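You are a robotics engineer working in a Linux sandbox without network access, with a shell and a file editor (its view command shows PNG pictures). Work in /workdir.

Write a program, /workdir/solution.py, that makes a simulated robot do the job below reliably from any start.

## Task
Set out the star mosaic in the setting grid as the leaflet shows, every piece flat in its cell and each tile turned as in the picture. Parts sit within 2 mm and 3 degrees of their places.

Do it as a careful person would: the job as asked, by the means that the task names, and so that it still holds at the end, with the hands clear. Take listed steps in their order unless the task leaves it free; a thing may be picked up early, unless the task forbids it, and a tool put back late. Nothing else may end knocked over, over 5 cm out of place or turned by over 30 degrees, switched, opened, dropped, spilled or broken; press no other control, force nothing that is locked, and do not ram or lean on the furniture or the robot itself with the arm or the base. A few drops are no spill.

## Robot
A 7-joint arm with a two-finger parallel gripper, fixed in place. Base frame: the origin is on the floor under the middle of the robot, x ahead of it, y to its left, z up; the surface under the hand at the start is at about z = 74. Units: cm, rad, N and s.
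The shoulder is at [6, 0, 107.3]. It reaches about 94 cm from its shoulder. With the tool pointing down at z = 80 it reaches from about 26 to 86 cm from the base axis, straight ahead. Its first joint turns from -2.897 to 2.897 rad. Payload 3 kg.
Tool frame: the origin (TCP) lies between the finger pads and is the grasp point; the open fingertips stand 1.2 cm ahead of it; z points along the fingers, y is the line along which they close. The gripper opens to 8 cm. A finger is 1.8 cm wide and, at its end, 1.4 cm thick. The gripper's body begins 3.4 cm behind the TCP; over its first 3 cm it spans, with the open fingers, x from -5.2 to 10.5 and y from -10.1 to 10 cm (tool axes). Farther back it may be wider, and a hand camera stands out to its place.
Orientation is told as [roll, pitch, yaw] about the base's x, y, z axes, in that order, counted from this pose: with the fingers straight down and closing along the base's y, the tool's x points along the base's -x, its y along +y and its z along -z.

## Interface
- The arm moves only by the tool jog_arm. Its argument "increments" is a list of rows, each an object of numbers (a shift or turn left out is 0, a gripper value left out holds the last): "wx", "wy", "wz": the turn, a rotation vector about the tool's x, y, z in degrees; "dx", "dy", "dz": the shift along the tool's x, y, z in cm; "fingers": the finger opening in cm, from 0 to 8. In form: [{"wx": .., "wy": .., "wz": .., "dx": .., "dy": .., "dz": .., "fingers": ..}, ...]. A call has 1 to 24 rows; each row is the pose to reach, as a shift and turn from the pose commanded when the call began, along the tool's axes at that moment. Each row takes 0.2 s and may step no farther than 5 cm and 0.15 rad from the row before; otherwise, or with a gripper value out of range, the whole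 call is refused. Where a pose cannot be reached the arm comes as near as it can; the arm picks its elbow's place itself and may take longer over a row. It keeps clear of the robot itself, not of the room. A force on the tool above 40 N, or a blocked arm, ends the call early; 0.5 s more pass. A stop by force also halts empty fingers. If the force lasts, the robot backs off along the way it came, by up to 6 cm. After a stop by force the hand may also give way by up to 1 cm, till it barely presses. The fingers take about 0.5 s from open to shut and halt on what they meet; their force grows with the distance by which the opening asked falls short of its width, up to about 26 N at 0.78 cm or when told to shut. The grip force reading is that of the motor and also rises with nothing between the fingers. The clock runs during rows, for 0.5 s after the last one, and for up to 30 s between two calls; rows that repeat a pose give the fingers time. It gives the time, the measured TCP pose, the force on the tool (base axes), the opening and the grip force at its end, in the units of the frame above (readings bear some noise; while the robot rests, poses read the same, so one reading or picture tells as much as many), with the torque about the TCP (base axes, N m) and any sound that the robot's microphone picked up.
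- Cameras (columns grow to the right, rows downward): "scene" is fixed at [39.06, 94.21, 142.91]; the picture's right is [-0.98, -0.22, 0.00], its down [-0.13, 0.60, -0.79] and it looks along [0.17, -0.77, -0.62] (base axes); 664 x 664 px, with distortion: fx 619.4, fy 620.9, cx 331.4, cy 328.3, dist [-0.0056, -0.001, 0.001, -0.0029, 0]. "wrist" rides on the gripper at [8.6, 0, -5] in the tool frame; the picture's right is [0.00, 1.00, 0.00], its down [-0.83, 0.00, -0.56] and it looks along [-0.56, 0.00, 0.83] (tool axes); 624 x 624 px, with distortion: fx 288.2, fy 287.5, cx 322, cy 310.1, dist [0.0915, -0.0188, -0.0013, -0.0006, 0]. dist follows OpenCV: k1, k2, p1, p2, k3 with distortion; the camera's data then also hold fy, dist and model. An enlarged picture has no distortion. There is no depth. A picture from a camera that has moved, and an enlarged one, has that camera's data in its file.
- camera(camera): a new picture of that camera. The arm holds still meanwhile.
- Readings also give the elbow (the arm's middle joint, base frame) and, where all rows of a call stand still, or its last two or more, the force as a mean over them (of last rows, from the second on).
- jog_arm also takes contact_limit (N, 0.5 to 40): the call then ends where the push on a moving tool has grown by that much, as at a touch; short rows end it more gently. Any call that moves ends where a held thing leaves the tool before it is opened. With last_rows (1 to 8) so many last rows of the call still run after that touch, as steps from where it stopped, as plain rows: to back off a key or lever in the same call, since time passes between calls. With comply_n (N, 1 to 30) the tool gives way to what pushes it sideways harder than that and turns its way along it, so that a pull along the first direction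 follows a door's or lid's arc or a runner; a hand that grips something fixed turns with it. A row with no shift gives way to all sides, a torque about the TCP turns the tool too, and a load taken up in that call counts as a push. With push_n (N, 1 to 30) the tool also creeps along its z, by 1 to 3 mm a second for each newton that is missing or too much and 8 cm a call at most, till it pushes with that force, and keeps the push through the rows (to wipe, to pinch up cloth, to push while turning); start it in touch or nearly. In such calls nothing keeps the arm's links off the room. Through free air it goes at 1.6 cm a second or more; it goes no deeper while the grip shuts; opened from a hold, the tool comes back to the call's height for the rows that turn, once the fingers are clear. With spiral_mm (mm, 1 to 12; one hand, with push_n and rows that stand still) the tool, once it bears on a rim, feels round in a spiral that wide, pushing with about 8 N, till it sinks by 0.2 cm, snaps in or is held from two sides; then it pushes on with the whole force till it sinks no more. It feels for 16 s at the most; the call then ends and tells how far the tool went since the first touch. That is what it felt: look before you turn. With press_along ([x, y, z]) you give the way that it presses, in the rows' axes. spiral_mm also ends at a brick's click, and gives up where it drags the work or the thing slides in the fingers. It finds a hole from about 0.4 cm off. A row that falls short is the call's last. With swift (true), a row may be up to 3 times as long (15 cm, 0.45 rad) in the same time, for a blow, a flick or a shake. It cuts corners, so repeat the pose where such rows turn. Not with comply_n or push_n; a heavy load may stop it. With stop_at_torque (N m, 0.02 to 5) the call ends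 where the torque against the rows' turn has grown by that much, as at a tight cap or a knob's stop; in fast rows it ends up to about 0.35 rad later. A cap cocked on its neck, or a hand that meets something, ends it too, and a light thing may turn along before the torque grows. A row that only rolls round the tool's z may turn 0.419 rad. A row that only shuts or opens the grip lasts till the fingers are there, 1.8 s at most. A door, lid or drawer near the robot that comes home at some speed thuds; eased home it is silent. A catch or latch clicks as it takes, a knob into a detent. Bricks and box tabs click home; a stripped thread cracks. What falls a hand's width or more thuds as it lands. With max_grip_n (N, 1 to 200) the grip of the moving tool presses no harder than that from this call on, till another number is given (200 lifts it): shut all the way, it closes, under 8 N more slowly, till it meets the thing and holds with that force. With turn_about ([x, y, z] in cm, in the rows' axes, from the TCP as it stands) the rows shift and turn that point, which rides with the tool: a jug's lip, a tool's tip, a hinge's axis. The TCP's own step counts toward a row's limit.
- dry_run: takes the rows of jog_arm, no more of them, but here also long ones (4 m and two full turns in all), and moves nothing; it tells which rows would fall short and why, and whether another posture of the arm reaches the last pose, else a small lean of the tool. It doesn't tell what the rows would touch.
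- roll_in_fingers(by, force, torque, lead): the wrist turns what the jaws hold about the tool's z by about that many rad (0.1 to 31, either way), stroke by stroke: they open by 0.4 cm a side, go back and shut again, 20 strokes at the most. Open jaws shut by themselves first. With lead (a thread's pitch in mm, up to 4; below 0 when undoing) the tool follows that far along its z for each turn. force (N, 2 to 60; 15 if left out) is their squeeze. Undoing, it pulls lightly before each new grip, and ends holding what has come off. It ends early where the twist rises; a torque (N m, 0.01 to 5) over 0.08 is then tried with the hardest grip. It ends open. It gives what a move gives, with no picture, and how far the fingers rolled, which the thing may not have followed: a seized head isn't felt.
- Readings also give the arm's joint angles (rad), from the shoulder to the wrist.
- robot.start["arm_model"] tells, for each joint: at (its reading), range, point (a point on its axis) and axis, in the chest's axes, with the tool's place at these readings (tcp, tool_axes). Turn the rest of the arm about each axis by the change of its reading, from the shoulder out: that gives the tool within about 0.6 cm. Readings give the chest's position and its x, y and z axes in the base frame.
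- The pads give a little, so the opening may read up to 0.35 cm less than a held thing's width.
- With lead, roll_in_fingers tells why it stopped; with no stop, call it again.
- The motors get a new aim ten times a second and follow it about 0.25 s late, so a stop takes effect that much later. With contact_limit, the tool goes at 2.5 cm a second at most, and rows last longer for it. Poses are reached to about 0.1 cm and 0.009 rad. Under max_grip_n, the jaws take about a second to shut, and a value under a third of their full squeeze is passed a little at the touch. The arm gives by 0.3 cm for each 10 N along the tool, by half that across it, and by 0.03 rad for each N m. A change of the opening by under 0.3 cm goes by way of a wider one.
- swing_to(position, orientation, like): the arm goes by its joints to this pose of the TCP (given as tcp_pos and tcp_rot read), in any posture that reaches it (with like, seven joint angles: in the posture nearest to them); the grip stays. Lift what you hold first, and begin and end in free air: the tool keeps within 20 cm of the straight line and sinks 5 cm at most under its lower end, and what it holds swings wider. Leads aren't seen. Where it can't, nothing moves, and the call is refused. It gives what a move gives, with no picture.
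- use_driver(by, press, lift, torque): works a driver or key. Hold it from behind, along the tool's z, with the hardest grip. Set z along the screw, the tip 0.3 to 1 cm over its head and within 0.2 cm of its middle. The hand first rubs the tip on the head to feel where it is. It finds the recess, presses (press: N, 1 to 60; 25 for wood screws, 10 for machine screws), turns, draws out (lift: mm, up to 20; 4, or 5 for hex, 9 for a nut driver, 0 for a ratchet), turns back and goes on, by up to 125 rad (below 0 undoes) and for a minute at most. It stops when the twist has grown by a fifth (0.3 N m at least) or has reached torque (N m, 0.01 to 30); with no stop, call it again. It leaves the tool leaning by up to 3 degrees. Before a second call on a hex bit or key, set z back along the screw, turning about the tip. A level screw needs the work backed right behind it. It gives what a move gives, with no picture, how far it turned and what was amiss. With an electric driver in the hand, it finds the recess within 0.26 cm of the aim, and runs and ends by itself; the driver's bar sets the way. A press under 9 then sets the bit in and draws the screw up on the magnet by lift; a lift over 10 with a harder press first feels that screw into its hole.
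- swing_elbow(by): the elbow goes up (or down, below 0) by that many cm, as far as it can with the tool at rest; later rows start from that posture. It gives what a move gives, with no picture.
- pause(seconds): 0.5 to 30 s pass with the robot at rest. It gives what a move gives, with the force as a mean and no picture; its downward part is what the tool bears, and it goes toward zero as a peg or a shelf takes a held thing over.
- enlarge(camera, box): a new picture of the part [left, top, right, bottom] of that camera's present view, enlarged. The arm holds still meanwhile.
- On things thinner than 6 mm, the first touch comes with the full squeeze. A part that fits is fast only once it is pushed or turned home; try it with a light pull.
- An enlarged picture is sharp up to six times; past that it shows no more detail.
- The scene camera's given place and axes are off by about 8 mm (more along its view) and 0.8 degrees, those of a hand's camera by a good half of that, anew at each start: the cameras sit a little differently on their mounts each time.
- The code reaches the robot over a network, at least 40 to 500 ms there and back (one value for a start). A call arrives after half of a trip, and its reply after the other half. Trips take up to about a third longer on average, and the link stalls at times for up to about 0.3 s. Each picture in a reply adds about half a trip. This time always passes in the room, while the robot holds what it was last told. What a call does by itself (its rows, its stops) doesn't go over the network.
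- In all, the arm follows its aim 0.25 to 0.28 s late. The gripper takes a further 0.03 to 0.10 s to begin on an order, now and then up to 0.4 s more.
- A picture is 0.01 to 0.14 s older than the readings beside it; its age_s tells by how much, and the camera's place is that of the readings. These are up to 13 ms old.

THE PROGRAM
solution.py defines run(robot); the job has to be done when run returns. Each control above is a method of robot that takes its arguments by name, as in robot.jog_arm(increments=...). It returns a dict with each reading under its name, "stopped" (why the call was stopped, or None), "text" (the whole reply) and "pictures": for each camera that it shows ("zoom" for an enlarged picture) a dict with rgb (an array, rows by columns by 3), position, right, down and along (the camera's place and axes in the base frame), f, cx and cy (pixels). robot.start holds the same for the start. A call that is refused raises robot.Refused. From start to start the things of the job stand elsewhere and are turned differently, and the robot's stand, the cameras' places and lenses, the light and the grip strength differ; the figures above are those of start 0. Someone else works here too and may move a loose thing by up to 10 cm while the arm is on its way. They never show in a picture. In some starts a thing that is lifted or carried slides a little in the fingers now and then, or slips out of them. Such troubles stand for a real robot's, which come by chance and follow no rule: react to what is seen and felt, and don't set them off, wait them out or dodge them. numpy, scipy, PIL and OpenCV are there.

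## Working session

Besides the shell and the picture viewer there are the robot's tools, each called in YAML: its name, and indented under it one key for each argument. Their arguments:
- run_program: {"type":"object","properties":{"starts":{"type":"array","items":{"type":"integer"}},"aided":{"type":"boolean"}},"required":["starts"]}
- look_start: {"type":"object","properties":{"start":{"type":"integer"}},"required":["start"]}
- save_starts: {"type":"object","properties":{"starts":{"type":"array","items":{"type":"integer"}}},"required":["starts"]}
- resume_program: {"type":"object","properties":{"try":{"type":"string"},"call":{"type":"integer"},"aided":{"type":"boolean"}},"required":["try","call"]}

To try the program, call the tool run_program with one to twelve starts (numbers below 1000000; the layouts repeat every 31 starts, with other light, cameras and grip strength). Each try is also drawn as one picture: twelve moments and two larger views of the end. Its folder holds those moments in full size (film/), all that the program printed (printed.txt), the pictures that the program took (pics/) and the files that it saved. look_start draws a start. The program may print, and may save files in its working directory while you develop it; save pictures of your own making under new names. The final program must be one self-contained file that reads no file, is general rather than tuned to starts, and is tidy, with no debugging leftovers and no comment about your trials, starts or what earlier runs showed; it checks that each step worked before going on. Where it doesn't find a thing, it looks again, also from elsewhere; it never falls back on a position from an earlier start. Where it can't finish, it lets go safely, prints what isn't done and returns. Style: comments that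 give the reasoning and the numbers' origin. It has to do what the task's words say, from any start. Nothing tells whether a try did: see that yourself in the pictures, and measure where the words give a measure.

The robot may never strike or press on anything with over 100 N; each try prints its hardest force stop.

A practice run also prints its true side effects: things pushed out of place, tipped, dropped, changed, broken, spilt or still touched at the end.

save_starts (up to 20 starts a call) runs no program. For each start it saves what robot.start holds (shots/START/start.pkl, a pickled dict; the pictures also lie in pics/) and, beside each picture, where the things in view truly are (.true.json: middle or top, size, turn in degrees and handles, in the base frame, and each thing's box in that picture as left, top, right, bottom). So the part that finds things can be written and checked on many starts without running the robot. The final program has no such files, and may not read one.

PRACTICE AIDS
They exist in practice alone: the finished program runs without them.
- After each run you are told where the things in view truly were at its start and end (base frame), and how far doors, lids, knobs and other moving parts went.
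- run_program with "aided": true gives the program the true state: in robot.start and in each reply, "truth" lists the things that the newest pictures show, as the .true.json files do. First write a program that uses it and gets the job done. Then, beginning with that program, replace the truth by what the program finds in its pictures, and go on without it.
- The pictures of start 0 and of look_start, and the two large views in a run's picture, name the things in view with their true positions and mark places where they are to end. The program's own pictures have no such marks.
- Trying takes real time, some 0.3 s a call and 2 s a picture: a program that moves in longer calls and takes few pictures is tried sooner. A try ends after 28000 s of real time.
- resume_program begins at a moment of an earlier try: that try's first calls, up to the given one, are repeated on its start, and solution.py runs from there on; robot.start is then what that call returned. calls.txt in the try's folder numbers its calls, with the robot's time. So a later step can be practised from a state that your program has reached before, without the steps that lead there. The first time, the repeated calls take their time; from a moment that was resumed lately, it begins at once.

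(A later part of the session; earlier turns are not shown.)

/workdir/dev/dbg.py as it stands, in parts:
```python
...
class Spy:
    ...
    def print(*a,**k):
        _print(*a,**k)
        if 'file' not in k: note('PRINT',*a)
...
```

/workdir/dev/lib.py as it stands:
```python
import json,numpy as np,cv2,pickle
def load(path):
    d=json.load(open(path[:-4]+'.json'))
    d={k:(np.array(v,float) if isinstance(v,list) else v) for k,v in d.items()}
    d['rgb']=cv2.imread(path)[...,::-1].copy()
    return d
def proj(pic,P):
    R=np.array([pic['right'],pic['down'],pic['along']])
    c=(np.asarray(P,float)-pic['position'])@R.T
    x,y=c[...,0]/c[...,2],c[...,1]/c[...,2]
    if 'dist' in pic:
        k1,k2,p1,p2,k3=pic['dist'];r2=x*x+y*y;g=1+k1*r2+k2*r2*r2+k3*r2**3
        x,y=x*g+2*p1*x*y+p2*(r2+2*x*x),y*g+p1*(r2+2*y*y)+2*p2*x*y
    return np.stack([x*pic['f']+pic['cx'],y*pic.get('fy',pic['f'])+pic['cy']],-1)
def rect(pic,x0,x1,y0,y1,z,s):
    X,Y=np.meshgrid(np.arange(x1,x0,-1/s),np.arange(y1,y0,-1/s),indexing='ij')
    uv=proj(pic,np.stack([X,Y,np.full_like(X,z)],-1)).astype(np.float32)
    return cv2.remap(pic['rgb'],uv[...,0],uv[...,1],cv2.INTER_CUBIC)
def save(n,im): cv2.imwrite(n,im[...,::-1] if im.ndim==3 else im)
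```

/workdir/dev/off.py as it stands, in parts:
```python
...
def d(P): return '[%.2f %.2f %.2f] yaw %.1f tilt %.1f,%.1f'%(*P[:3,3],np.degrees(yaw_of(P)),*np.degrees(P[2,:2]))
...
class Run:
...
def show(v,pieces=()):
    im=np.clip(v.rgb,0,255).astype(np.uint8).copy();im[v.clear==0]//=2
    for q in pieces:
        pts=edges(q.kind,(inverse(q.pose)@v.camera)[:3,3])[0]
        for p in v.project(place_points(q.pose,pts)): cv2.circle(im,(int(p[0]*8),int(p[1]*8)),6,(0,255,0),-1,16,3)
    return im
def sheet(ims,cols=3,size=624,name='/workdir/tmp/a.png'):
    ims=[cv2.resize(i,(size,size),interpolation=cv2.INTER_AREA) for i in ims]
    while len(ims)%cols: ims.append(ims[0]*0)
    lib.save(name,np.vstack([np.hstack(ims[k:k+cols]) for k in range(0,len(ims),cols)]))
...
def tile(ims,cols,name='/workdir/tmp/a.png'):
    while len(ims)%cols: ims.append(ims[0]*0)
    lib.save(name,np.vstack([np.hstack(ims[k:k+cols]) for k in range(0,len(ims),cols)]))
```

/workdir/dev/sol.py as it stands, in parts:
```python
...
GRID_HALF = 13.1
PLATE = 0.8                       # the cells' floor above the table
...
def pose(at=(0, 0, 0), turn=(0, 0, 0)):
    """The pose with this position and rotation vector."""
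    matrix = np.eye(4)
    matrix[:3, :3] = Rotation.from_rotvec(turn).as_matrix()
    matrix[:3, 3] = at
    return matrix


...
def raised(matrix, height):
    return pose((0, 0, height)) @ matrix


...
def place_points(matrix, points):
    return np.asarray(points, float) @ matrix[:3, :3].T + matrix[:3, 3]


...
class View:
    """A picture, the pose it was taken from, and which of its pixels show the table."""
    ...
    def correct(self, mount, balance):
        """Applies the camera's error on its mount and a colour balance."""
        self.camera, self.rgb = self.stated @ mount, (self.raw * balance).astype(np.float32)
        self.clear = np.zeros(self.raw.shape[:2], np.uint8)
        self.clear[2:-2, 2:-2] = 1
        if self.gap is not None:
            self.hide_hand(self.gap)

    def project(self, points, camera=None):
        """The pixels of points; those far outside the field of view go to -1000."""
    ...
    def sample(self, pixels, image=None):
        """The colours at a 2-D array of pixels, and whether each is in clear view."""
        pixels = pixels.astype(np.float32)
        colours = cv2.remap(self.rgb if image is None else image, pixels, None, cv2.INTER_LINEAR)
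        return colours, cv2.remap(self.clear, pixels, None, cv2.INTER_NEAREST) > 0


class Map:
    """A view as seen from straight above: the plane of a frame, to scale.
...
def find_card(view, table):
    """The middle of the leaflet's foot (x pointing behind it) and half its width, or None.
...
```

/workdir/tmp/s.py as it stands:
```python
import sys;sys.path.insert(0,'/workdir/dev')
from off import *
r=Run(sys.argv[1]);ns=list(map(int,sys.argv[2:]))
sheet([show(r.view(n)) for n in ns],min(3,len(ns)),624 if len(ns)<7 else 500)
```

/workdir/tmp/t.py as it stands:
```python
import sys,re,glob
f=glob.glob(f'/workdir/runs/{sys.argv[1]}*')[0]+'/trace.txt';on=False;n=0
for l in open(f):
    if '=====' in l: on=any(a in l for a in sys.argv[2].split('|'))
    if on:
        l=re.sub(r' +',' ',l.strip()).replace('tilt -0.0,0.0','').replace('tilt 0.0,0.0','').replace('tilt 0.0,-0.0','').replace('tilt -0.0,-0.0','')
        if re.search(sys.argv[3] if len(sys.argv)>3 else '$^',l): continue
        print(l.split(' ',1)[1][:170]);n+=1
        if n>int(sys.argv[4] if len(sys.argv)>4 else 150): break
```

```bash
cd /workdir; grep -h " card \|UNWIND\|unwound" runs/015*/trace.txt | cut -c1-170; python tmp/t.py 015_start37 "strip 2" "TRUEX" 140
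```

```text
  90.8 p011 card None
  96.4 p012 card ('[88.54 13.45 74.22] yaw -1.3 tilt -0.0,0.0', np.float64(21.33863993742838))
 105.7 p013 card None
 115.1 p014 card None
 205.3 p025 card None
 211.3 p026 card ('[88.58 13.43 74.24] yaw -1.6 tilt -0.0,0.0', np.float64(21.341307528596918))
 211.3 p026 mount [ 0.083 -0.278 -0.994] [ 0.0071 -0.0007  0.0045] grid [68.25 9.94 74.84] yaw -0.0 tilt 0.0,0.0 card [88.58 13.43 74.04] yaw -1.6 tilt 0.0,0.0 21.3 loose
 378.0 p036 UNWIND [ 0.777 -0.202 -0.553  2.382 -0.133  0.935  0.309]
 380.0 p036 unwound [ 0.208 -0.171  0.003  2.381  0.     0.93   0.208]
  87.0 p011 card None
  92.4 p012 card ('[88.91 10.31 74.23] yaw 2.4 tilt 0.0,0.0', np.float64(21.43540331676366))
 101.0 p013 card None
 109.6 p014 card None
 195.1 p025 card None
 200.3 p026 card ('[88.93 10.33 74.23] yaw 2.4 tilt 0.0,0.0', np.float64(21.435400095962372))
 216.5 p028 mount [-0.021 -0.101  0.068] [-0.0119 -0.0074 -0.0042] grid [68.22 10.07 74.83] yaw 0.0 tilt 0.0,0.0 card [88.93 10.33 74.03] yaw 2.4 tilt 0.0,0.0 21.4 loose 
 353.0 p036 UNWIND [ 0.665 -0.185 -0.436  2.381 -0.098  0.932  0.297]
 354.7 p036 unwound [ 0.223 -0.169 -0.009  2.379 -0.003  0.932  0.22 ]
  85.1 p011 card None
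  90.3 p012 card ('[86.82 12.05 74.22] yaw 1.7 tilt 0.0,0.0', np.float64(21.34233564950174))
  99.1 p013 card None
 107.7 p014 card None
 192.9 p025 card None
 198.1 p026 card ('[86.84 12.14 74.24] yaw 1.7 tilt 0.0,0.0', np.float64(21.4262269199447))
 218.8 p029 mount [-0.026  0.076 -0.468] [ 0.0064 -0.0006  0.0035] grid [68.13 10.05 74.84] yaw 0.0 tilt 0.0,0.0 card [86.84 12.14 74.04] yaw 1.7 tilt 0.0,0.0 21.4 loose 
 358.9 p039 UNWIND [-0.079 -0.18   0.286  2.379  0.059  0.939  0.171]
 360.2 p039 unwound [ 1.950e-01 -1.730e-01  1.900e-02  2.381e+00  2.000e-03  9.350e-01
  91.1 p011 card None
  96.7 p012 card ('[88.49 14.48 74.24] yaw -3.3 tilt -0.0,0.0', np.float64(20.700932763511204))
 105.5 p013 card None
 114.4 p014 card None
 204.5 p025 card ('[88.50 13.89 74.22] yaw -3.3 tilt -0.0,0.0', np.float64(21.45296222902378))
 204.5 p025 mount [ 0.34  -0.061  0.672] [-0.0019  0.0005  0.0059] grid [68.27 9.98 74.82] yaw 0.0 tilt 0.0,0.0 card [88.50 13.89 74.02] yaw -3.3 tilt 0.0,0.0 21.5 loose 
 353.4 p035 UNWIND [ 0.665 -0.187 -0.443  2.379 -0.094  0.934  0.288]
 355.2 p035 unwound [ 0.216 -0.171 -0.003  2.382 -0.003  0.927  0.22 ]
p094 ===== step 6, strip 2
p095 scan 3 st1.00@68,52,75.0 st1.00@68,46,75.0
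p095 plan set strip 1.00 [67.93 46.01 75.04] yaw 5.0  | grasp [66.43 45.88 75.64] yaw 5.0  gap 3.0
p095 TRUE err [-0.07 0.11 0.04] yaw 5.0 tilt 0
p095 picked gap 1.72 held [1.57 0.00 -0.60] yaw 0.0 
p095 PRINT step 6, strip 2: stopped in row 11: the held thing left the tool; the commanded pose is now the measured one
p095 RECOVER
p096 scan 3 st1.00@68,39,75.0
p097 scan 3 st0.99@68,39,75.0
p097 plan set strip 0.99 [67.83 38.80 75.04] yaw 7.0  | grasp [66.35 38.62 75.64] yaw 7.0  gap 3.0
p097 TRUE err [-0.07 0.1 0.04] yaw 7.0 tilt 0
p097 picked gap 1.71 held [1.46 0.00 -0.60] yaw -0.0 
p098 held [1.49 0.01 -0.57] yaw 0.0  fits 0.99 1.00 19
p098 down True [0.10 -0.08 0.61] yaw 0.1 tilt 0.1,-0.0 lag [ 0.1 -0.08 -0. ]
p098 PRINT step 6, strip 2: stopped in row 1: the force on the tool passed its limit at 40 N (the readings are from after the stop); the commanded pose is now the measure
p098 RECOVER
p099 scan 2
p100 scan 2 st1.00@68,-32,75.0
p100 plan set strip 1.00 [67.86 -31.66 75.04] yaw 4.5  | grasp [66.36 -31.78 75.64] yaw 4.5  gap 3.0
p100 TRUE err [-11.84 -41.66 -0.76] yaw 90.0 tilt 0
p100 picked gap 1.72 held [1.49 0.00 -0.59] yaw -0.0 
p101 held [1.57 0.00 -0.59] yaw 0.1  fits 1.00 1.00 1
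p101 down True [0.06 -0.09 0.99] yaw -0.1 tilt -0.1,0.1 lag [ 0.06 -0.09 -0. ]
p102 held [1.64 0.01 -0.59] yaw 0.2  fits 0.96 0.96 1
p102 down True [-0.04 0.10 1.01] yaw 0.2 tilt -0.1,0.1 lag [ 0.01 0.03 -0. ]
p103 held [1.67 0.01 -0.59] yaw 0.2  fits 0.83 0.83 1
p103 down True [-0.04 0.04 1.00] yaw 0.1 tilt -0.1,0.1 lag [-0.04 0.05 -0. ]
p104 held [1.69 0.01 -0.59] yaw 0.2  fits 0.98 0.98 1
p104 down True [0.08 0.06 1.00] yaw 0.1 tilt -0.1,0.1 lag [ 0.06 0.09 -0. ]
p104 PRINT step 6, strip 2: the piece does not go down into its cell
p104 RECOVER
p104 down True [-0.95 6.49 -0.81] yaw 0.1 tilt -0.1,0.1 lag [ 0.02 0.03 -0. ]
p105 scan 2 st0.98@67,28,75.0
p106 scan 2 st0.99@67,28,75.0
p106 plan set strip 0.99 [66.98 28.11 75.04] yaw 0.0  | grasp [65.48 28.11 75.64] yaw 0.0  gap 3.0
p106 TRUE err [-1.22 6.61 -0.76] yaw 0.0 tilt 0
p106 picked gap 1.68 held [1.37 0.00 -0.58] yaw 0.0 
p107 held [1.46 -0.00 -0.58] yaw -0.1  fits 1.00 1.00 1
p107 down True [0.07 0.09 1.02] yaw -0.0 tilt 0.1,0.0 lag [ 0.07 0.1 -0. ]
p108 held [1.50 -0.01 -0.58] yaw -0.2  fits 0.97 0.97 1
p108 down True [-0.04 -0.17 1.02] yaw -0.1 tilt 0.1,0.0 lag [ 0.01 -0.1 -0. ]
p109 held [1.52 -0.01 -0.58] yaw -0.1  fits 0.95 0.95 1
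p109 down True [-0.05 0.00 1.03] yaw 0.0 tilt 0.1,0.0 lag [-0.05 -0.07 -0. ]
p110 held [1.53 -0.00 -0.58] yaw -0.1  fits 0.96 0.96 1
p110 down True [0.05 0.11 1.02] yaw 0.1 tilt 0.1,0.0 lag [ 0.01 0.05 -0. ]
p110 PRINT step 6, strip 2: the piece does not go down into its cell
p110 RECOVER
p110 down True [-0.91 6.52 -0.78] yaw 0.1 tilt 0.1,0.0 lag [ 0.06 0.06 -0. ]
p111 scan 2 st0.99@67,28,75.0
p112 scan 2 st0.98@67,28,75.0
p112 plan set strip 0.98 [67.05 28.14 75.04] yaw 0.1  | grasp [65.55 28.14 75.64] yaw 0.1  gap 3.0
p112 TRUE err [-1.15 6.64 -0.76] yaw 0.0 tilt 0
p112 picked gap 1.72 held [1.45 0.00 -0.62] yaw 0.0 
p113 held [1.47 -0.04 -0.22] yaw -0.2  fits 0.99 0.99 19
p113 down True [-0.03 0.14 1.38] yaw 0.0 tilt -0.0,0.1 lag [-0.03 0.14 -0. ]
p114 held [1.56 -0.05 -0.22] yaw -0.1  fits 0.94 0.94 1
p114 down True [0.10 -0.01 1.39] yaw 0.1 tilt -0.0,0.2 lag [ 0.08 0.08 -0. ]
p115 held [1.60 -0.05 -0.22] yaw -0.1  fits 0.94 0.94 1
p115 down True [0.02 -0.04 1.42] yaw 0.1 tilt -0.0,0.2 lag [0.08 0.01 0. ]
p116 held [1.63 -0.05 -0.22] yaw 0.1  fits 1.00 1.00 1
p116 down True [-0.02 0.01 1.39] yaw 0.3 tilt 0.0,0.2 lag [ 0.04 0.01 -0. ]
p116 PRINT step 6, strip 2: the piece does not go down into its cell
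p116 RECOVER
p116 down True [-0.80 6.44 -0.42] yaw -0.2 tilt 0.0,0.2 lag [ 0.17 -0.01 -0. ]
p117 scan 2 st0.99@67,28,75.0
p118 scan 2 st0.96@67,28,75.0
p118 plan set strip 0.96 [67.19 28.12 75.04] yaw -0.3  | grasp [68.69 28.11 75.64] yaw 179.7  gap 3.0
p118 TRUE err [-1.01 6.62 -0.76] yaw 0.0 tilt 0
p118 picked gap 1.7 held [1.51 0.00 -0.59] yaw -180.0 
p119 held [1.53 0.00 -0.59] yaw 180.0  fits 1.00 1.00 1
p119 down True [0.09 -0.01 0.98] yaw 0.1 tilt -0.0,0.1 lag [ 0.09 -0.01 -0. ]
p120 held [1.53 0.01 -0.59] yaw 180.0  fits 0.99 0.99 1
p120 down True [-0.00 -0.00 0.97] yaw 0.2 tilt -0.0,0.1 lag [ 0.07 -0.01 -0. ]
p121 held [1.53 0.00 -0.59] yaw 180.0  fits 0.94 0.94 1
p121 down True [-0.03 0.03 0.97] yaw 0.2 tilt -0.0,0.1 lag [ 0.02 0.02 -0. ]
p122 held [1.54 0.00 -0.59] yaw 179.9  fits 0.94 0.94 1
p122 down True [-0.00 0.03 0.99] yaw 0.1 tilt -0.0,0.1 lag [ 0.01 0.05 -0. ]
p122 PRINT step 6, strip 2: the piece does not go down into its cell
p122 RECOVER
p122 down True [-0.94 6.50 -0.80] yaw 0.1 tilt -0.0,0.1 lag [ 0.03 0.05 -0. ]
p123 scan 2 st0.99@67,28,75.0
p124 scan 2 st0.87@67,28,75.0
p124 plan set strip 0.87 [67.18 28.14 75.04] yaw 0.2  | grasp [68.68 28.14 75.64] yaw -179.8  gap 3.0
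p124 TRUE err [-1.02 6.64 -0.76] yaw 0.0 tilt 0
p124 picked gap 1.72 held [1.47 0.00 -0.65] yaw -180.0 
p124 PRINT step 6, strip 2: stopped in row 6: the held thing left the tool; the commanded pose is now the measured one
p124 RECOVER
p125 scan 3 st0.99@68,28,75.0 st0.60@68,21,76.0
p126 inspect 0.97 [0.16 0.28 -0.00] yaw -0.3 
p126 TRUE err [-0.08 0.04 0.22] yaw 0.0 tilt 0
p126 proud -0.212
```

```bash
cd /workdir; python tmp/t.py 015_start31 "sun 4" "xx" 30; echo; python tmp/t.py 015_start35 "step 3, point 1" "xx" 30
```

```text
p036 ===== step 2, sun 4
p036 UNWIND [ 0.777 -0.202 -0.553 2.382 -0.133 0.935 0.309]
p036 unwound [ 0.208 -0.171 0.003 2.381 0. 0.93 0.208]
p037 scan 17 su1.00@85,-19,75.0 po0.99@83,-11,75.0
p037 plan slide sun 1.00 [85.11 -19.23 75.04] yaw -89.9  | grasp [85.15 -18.26 76.49] yaw -36.6 tilt 10.5,4.4 gap 0.5 | goal [80.27 -17.94 75.04] yaw -89.9 
p037 TRUE err [ 0.11 -0.03 0.04] yaw 90.0 tilt 0
p037 PRINT step 2, sun 4: the piece is not felt where it was seen
p037 RECOVER
p038 scan 17 di1.00@75,-11,75.0 po1.00@72,-19,75.0 po0.98@83,-11,75.0
p039 scan 17 di1.00@75,-11,75.0 po1.00@72,-19,75.0 su1.00@85,-27,75.0 po0.99@83,-11,75.0
p040 scan 17 su1.00@85,-28,75.0
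p040 plan slide sun 1.00 [84.70 -27.50 75.04] yaw -85.7  | grasp [83.95 -27.24 76.45] yaw -19.3 tilt 16.9,0.0 gap 0.5 | goal [79.63 -20.07 75.04] yaw -85.7 
p040 TRUE err [ 0.1 -0.1 0.04] yaw 94.0 tilt 0
p041 scan 17 su1.00@80,-20,75.0 di1.00@75,-11,75.0 po1.00@72,-19,75.0
p041 plan set sun 1.00 [79.57 -20.11 75.04] yaw -85.6  | grasp [79.57 -20.11 75.64] yaw 4.4  gap 6.0
p041 TRUE err [ 0.07 -0.01 0.04] yaw 94.0 tilt 0
p041 picked gap 4.7 held [-0.05 -0.00 -0.59] yaw -90.0 
p042 held [-0.11 -0.02 -0.59] yaw -90.0  fits 0.85 0.85 1
p042 down True [-0.04 -0.04 0.60] yaw 0.4 tilt 0.0,0.2 lag [ 0.04 -0.04 -0. ]
p043 inspect 1.00 [0.02 0.00 0.00] yaw -0.4 
p043 TRUE err [ 0.05 -0.04 0.04] yaw -90.0 tilt 0
p043 proud -0.020

p044 ===== step 3, point 1
p045 scan 16 po1.00@77,-22,75.0
p045 plan set point 1.00 [77.33 -22.02 75.03] yaw 79.9  | grasp [77.33 -22.02 75.63] yaw 169.9  gap 6.0
p045 TRUE err [13.63 -3.32 0.03] yaw 90.0 tilt 0
p045 PRINT step 3, point 1: the fingers did not close on the piece's width
p045 RECOVER
p046 scan 17 po1.00@74,-16,75.0
p047 scan 17 po1.00@64,-10,75.0 po1.00@64,-19,75.0 po0.98@74,-16,75.0
p047 plan set point 1.00 [63.73 -18.66 75.03] yaw -90.0  | grasp [63.73 -18.66 75.63] yaw -0.0  gap 6.0
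p047 TRUE err [0.03 0.04 0.03] yaw 90.0 tilt 0
p047 picked gap 4.71 held [0.01 0.00 -0.62] yaw -90.0 
p048 held [-0.02 -0.01 -0.62] yaw -90.0  fits 0.89 0.89 1
p048 down True [-0.03 0.01 0.09] yaw -0.1 tilt 0.1,0.0 lag [-0.01 -0.03 -0. ]
p049 inspect 0.94 [0.05 -0.02 0.00] yaw -0.1 
p049 TRUE err [0.04 0.12 0.03] yaw -90.0 tilt 0
p049 proud -0.005
```

```bash
cd /workdir; python - <<'E'
import pickle,numpy as np
L=pickle.load(open('/workdir/runs/015_start37/log.pkl','rb'))
n=0
for e in L:
    if e[0]=='call':
        if e[1]=='camera': n+=1
        if 97<=n<=98 and e[1]=='jog_arm':
            r=e[3];I=e[2]['increments'];print(n,r['time'],len(I),{k:round(v,2) for k,v in I[-1].items() if abs(v)>0.005},I[0].get('fingers'),e[2].get('contact_limit'),r['tcp_pos'],r['wrist_force'],r['torque'],r['finger_gap'],r['grip_force'],r['stopped'], r.get('sound'))
E
python tmp/t.py 015_start37 "strip 2" "TRUEX" 140 | tail -1; tail -42 runs/015_start37/trace.txt | head -14 | cut -c1-150; python tmp/s.py 015_start37 98 99 105 111 125 126
```

```text
97 1060.9 19 {'dx': 0.33, 'dy': 1.33, 'dz': 2.33, 'wx': 0.04, 'wy': -0.2, 'wz': 90.08} 3.0 None [66.44, 38.7, 81.08] [0.0, -0.5, -0.5] [-0.01, 0.02, -0.03] 3.01 0.1 None None
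97 1062.4 4 {'dx': 0.03, 'dy': -0.02, 'dz': 4.19, 'wx': -0.01, 'wz': -0.01} 3.0 None [66.37, 38.5, 76.86] [-0.2, -0.5, -1.0] [0.0, 0.01, 0.02] 3.01 0.1 None None
97 1065.6 13 {'dz': 1.3} None 4.0 [66.38, 38.6, 75.65] [0.4, -0.3, 0.5] [0.01, 0.0, 0.0] 3.01 0.1 None None
97 1066.9 2 {} 0.0 None [66.39, 38.6, 75.64] [-1.2, 0.1, 3.5] [-0.06, -0.02, 0.06] 1.71 35.3 None None
97 1068.5 5 {'dz': -3.1} None None [66.45, 38.51, 78.69] [-0.2, 0.0, -1.3] [0.01, -0.01, -0.01] 1.71 34.9 None None
97 1071.8 13 {'dx': 1.76, 'dy': -16.97, 'wz': 7.0} None None [66.82, 21.5, 78.76] [-0.1, 0.1, -1.9] [-0.03, 0.0, 0.0] 1.71 35.0 None None
98 1073.9 2 {'dx': 0.07, 'dy': 0.01, 'dz': 0.94, 'wx': 0.03, 'wy': 0.03, 'wz': 0.07} None None [66.74, 21.46, 77.77] [0.4, 0.8, -0.5] [0.0, 0.0, 0.0] 1.71 35.0 None None
98 1076.7 16 {'dz': 1.55} None 3.0 [66.74, 21.47, 77.01] [-0.2, -0.2, -0.8] [0.0, -0.01, -0.01] 1.71 35.2 stopped in row 10: the force on the tool changed by as much as was asked; the commanded pose now lies on the row's line, as far along as the tool got None
98 1077.7 2 {} 2.4 None [66.7, 21.43, 77.09] [-0.9, -0.5, 0.1] [0.02, 0.01, 0.0] 2.41 0.0 stopped in row 1: the force on the tool passed its limit at 40 N (the readings are from after the stop); the commanded pose is now the measured one None
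98 1079.1 1 {} None None [66.7, 21.42, 77.09] [-0.2, -0.6, -0.6] [0.04, -0.03, 0.03] 2.61 0.0 None None
98 1080.9 6 {'dx': -0.01, 'dz': -5.95} None None [66.62, 21.55, 83.09] [0.6, 0.3, -0.3] [-0.01, -0.01, -0.01] 2.61 0.1 None None
98 1082.8 6 {'dx': 2.83, 'dy': -0.99, 'dz': -1.01, 'wx': -0.02, 'wy': 0.11, 'wz': -19.33} 8.0 None [63.85, 20.45, 84.06] [-0.6, -0.5, -0.2] [-0.02, 0.02, -0.02] 8.0 0.1 None None
p126 proud -0.212
1283.3 p121   down True [-0.03 0.03 0.97] yaw 0.2 tilt -0.0,0.1 lag [ 0.02  0.02 -0.  ]
1284.2 p122 held [1.54 0.00 -0.59] yaw 179.9 tilt 0.0,0.0 fits 0.94 0.94 1
1287.3 p122   down True [-0.00 0.03 0.99] yaw 0.1 tilt -0.0,0.1 lag [ 0.01  0.05 -0.  ]
1288.2 p122 PRINT step 6, strip 2: the piece does not go down into its cell
1288.2 p122 RECOVER
1299.3 p122   down True [-0.94 6.50 -0.80] yaw 0.1 tilt -0.0,0.1 lag [ 0.03  0.05 -0.  ]
1311.2 p123 scan 2 st0.99@67,28,75.0
1316.8 p124 scan 2 st0.87@67,28,75.0
1321.7 p124 plan set strip 0.87 [67.18 28.14 75.04] yaw 0.2 tilt 0.0,-0.0 | grasp [68.68 28.14 75.64] yaw -179.8 tilt -0.0,0.0 gap 3.0 
1321.7 p124        TRUE err [-1.02  6.64 -0.76] yaw 0.0 tilt 0
1329.4 p124 picked gap 1.72 held [1.47 0.00 -0.65] yaw -180.0 tilt -0.0,0.0
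1331.1 p124 PRINT step 6, strip 2: stopped in row 6: the held thing left the tool; the commanded pose is now the measured one
1331.1 p124 RECOVER
1341.6 p125 scan 3 st0.99@68,28,75.0 st0.60@68,21,76.0
```

View /workdir/tmp/a.png

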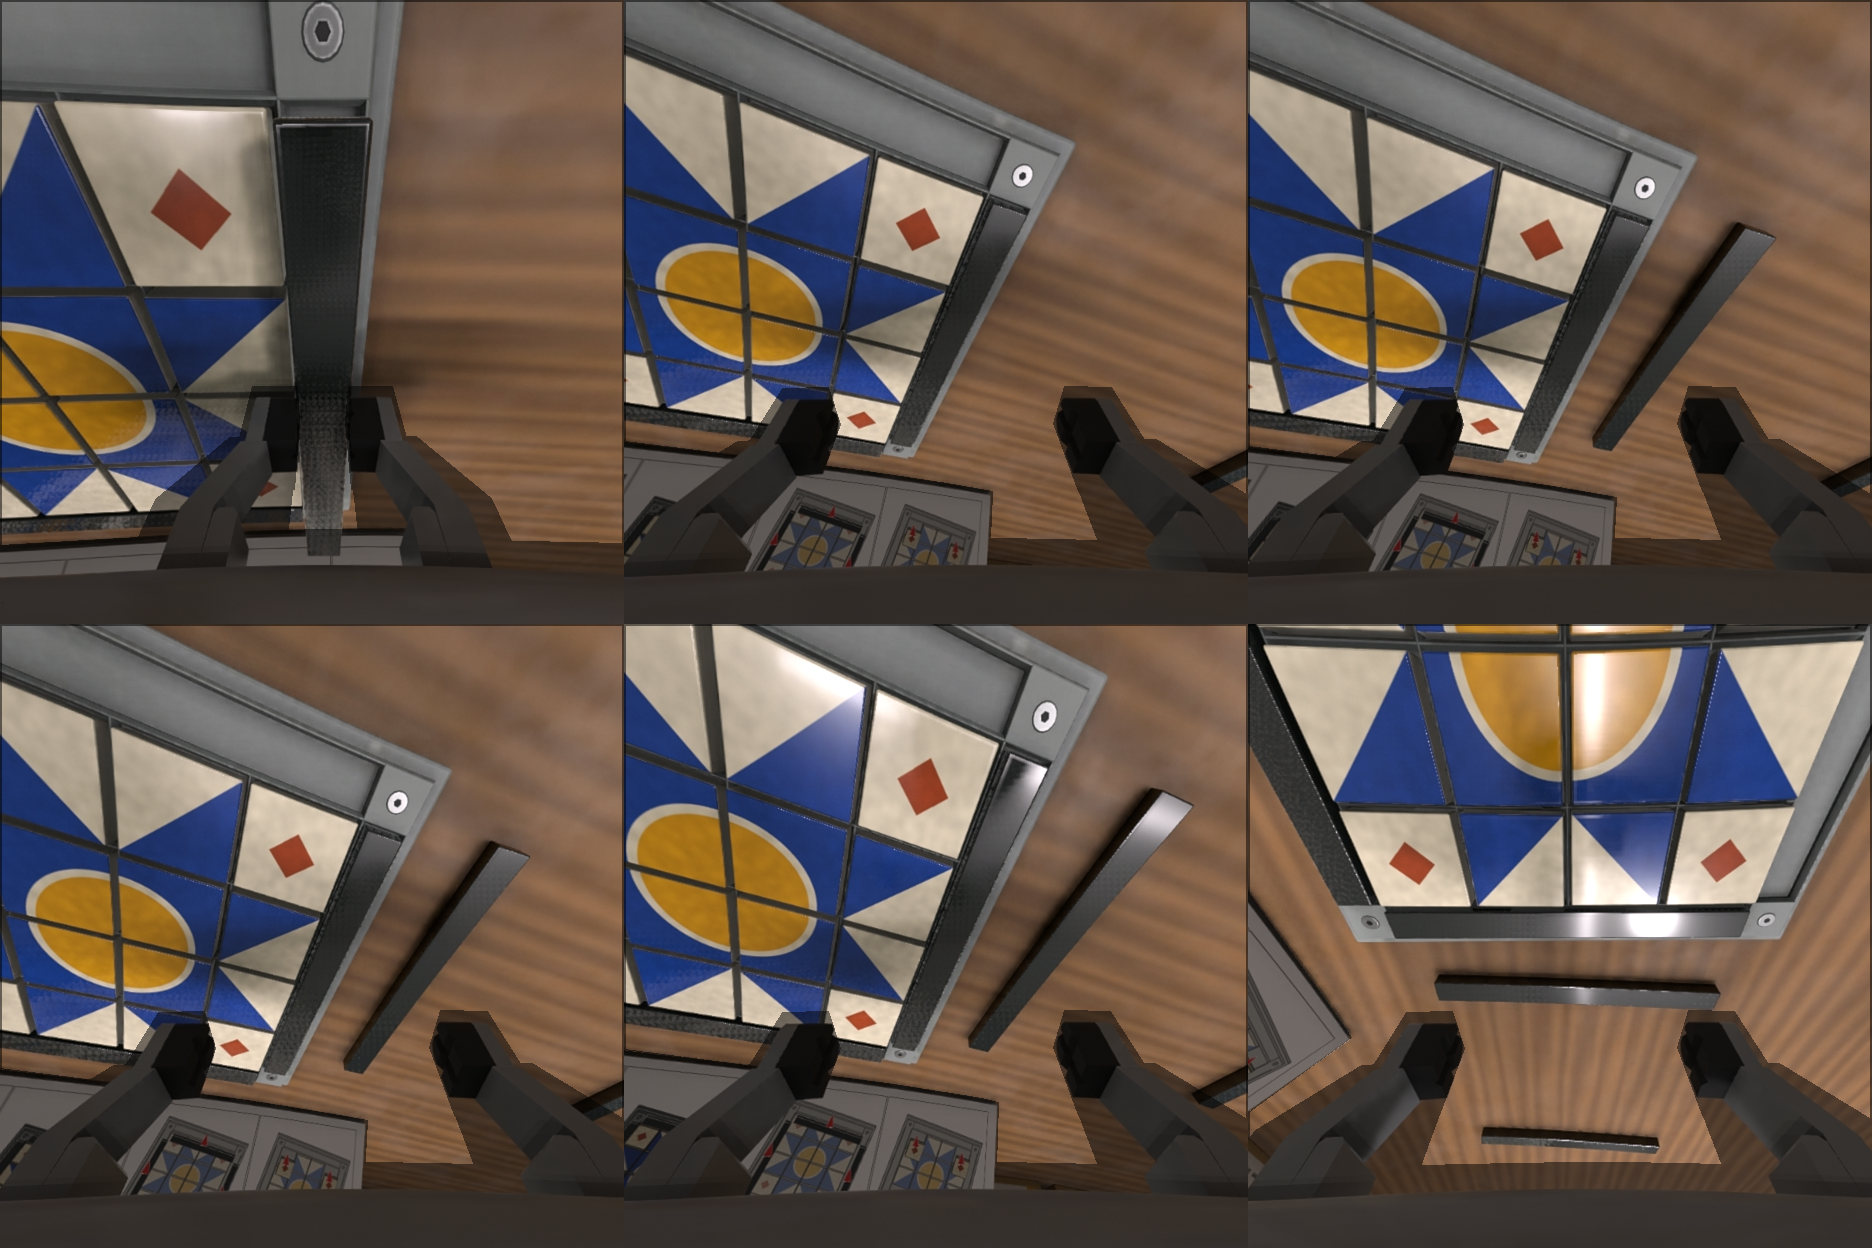

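```bash
cd /workdir; cat > tmp/j1.py <<'E'
import sys;sys.path.insert(0,'/workdir/dev')
from off import *
ims=[]
for name in ('015_start31','015_start38'):
    r=Run(name)
    for n in (2,12,13,14):
        v=View(lib.load(r.files[n-1]),r.gap.get(n));v.correct(r.mount,r.balance)
        im=show(v)
        for p in v.project(place_points(r.card,[(0,y,0.2) for y in np.linspace(-r.half,r.half,9)])): cv2.circle(im,(int(p[0]),int(p[1])),3,(255,0,0),-1)
        ims.append(im)
sheet(ims,4,470)
E
python tmp/j1.py; grep -h " mount " runs/01[0-4]*/trace.txt | cut -c1-30
```

```text
  81.2 p011 mount [-0.421 -0.4
  84.2 p011 mount [-0.315 -0.1
  88.1 p012 mount [ 0.109 -0.3
  85.7 p012 mount [-0.404 -0.4
  87.0 p012 mount [0.141 0.32 
  90.6 p012 mount [ 0.292 -0.1
  87.7 p011 mount [0.331 0.382
 105.8 p013 mount [-0.067 -0.0
 115.0 p015 mount [-0.541  0.2
 106.1 p015 mount [ 0.341 -0.0
```

View /workdir/tmp/a.png

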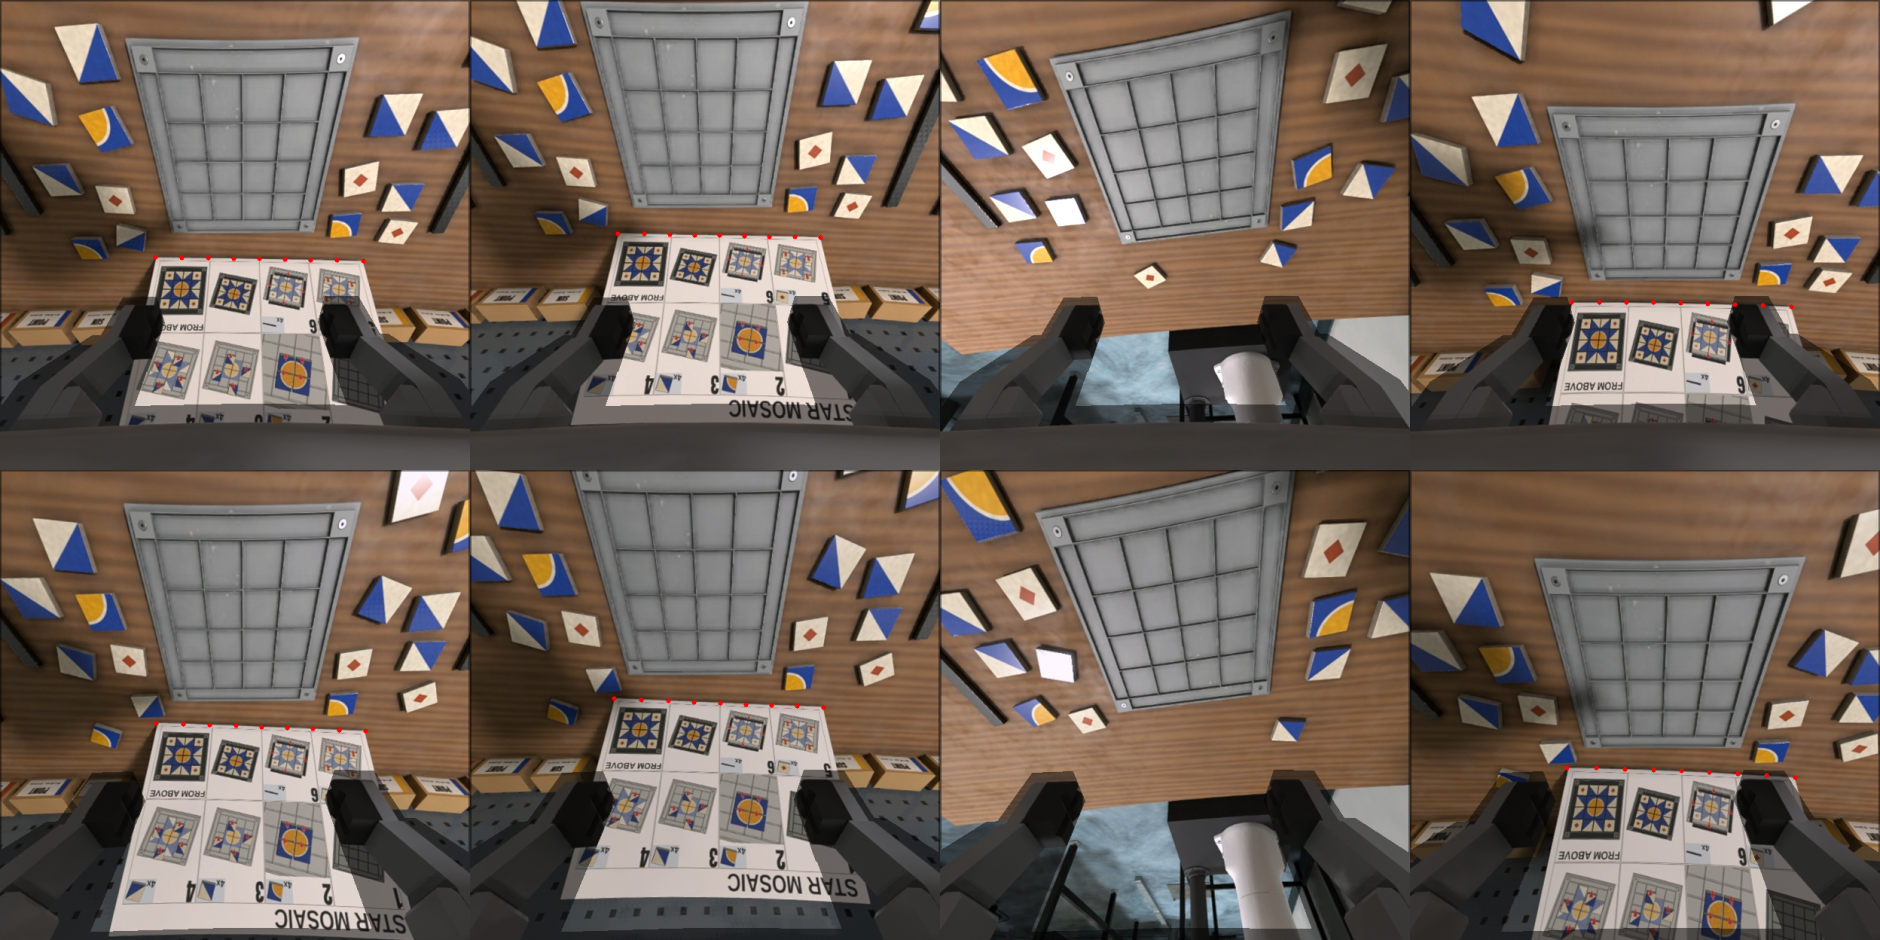

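```bash
cd /workdir; cat > tmp/j2.py <<'E'
import sys;sys.path.insert(0,'/workdir/dev')
from off import *
ims=[]
for name in ('012_start32','012_start34','012_start45','013','014_start36','014_start40','015_start31','015_start35','015_start37','015_start38'):
    r=Run(name);n=2
    v=View(lib.load(r.files[n-1]),r.gap.get(n));v.correct(r.mount,r.balance)
    table=raised(r.grid,0.2-PLATE)
    top = Map(v, table @ pose((GRID_HALF + 9, 0, 0)), (8.5, 36), 6.0)
    c=find_card(v,table)
    q=place_points(r.card,[(x,y,0.3) for y in np.linspace(-r.half+1,r.half-1,5) for x in (0.7,)])
    col=v.sample(v.project(q)[None])[0][0]
    print(name,c and (d(c[0]),round(c[1],1)),'ref',np.median(top.light[:8]).round(),'light',col.mean(1).round(),'warm',((col[:,0]-col[:,2])/(col[:,0]+col[:,2])).round(2),'wood',np.median(top.warm[12:20]).round(2))
    ims.append(cv2.resize(np.clip(top.rgb,0,255).astype(np.uint8),None,fx=2,fy=2))
tile(ims,2)
E
python tmp/j2.py
```

```text
012_start32 None ref 105.0 light [169. 170. 162. 175. 200.] warm [0.05 0.05 0.05 0.05 0.05] wood 0.3
012_start34 None ref 106.0 light [155. 154. 171. 159. 162.] warm [0.04 0.05 0.05 0.05 0.05] wood 0.3
012_start45 ('[87.21 12.76 74.23] yaw 1.5 tilt 0.0,0.0', np.float64(21.4)) ref 101.0 light [189. 174. 157. 167. 171.] warm [0.04 0.05 0.07 0.07 0.07] wood 0.32
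013 ('[90.45 8.85 74.23] yaw 0.3 tilt 0.0,0.0', np.float64(21.5)) ref 105.0 light [171. 155. 171. 161. 162.] warm [0.05 0.05 0.05 0.05 0.06] wood 0.3
014_start36 None ref 106.0 light [186. 171. 154. 190. 190.] warm [0.05 0.06 0.06 0.06 0.06] wood 0.3
014_start40 None ref 102.0 light [170. 157. 165. 174. 190.] warm [0.05 0.05 0.05 0.06 0.06] wood 0.3
015_start31 None ref 98.0 light [159. 183. 176. 167. 192.] warm [0.06 0.05 0.06 0.06 0.06] wood 0.31
015_start35 None ref 103.0 light [153. 164. 175. 168. 162.] warm [0.07 0.06 0.06 0.06 0.06] wood 0.32
015_start37 None ref 101.0 light [160. 177. 162. 157. 156.] warm [0.05 0.05 0.06 0.06 0.06] wood 0.3
015_start38 None ref 93.0 light [165. 173. 160. 158. 173.] warm [0.05 0.05 0.06 0.06 0.06] wood 0.32
```

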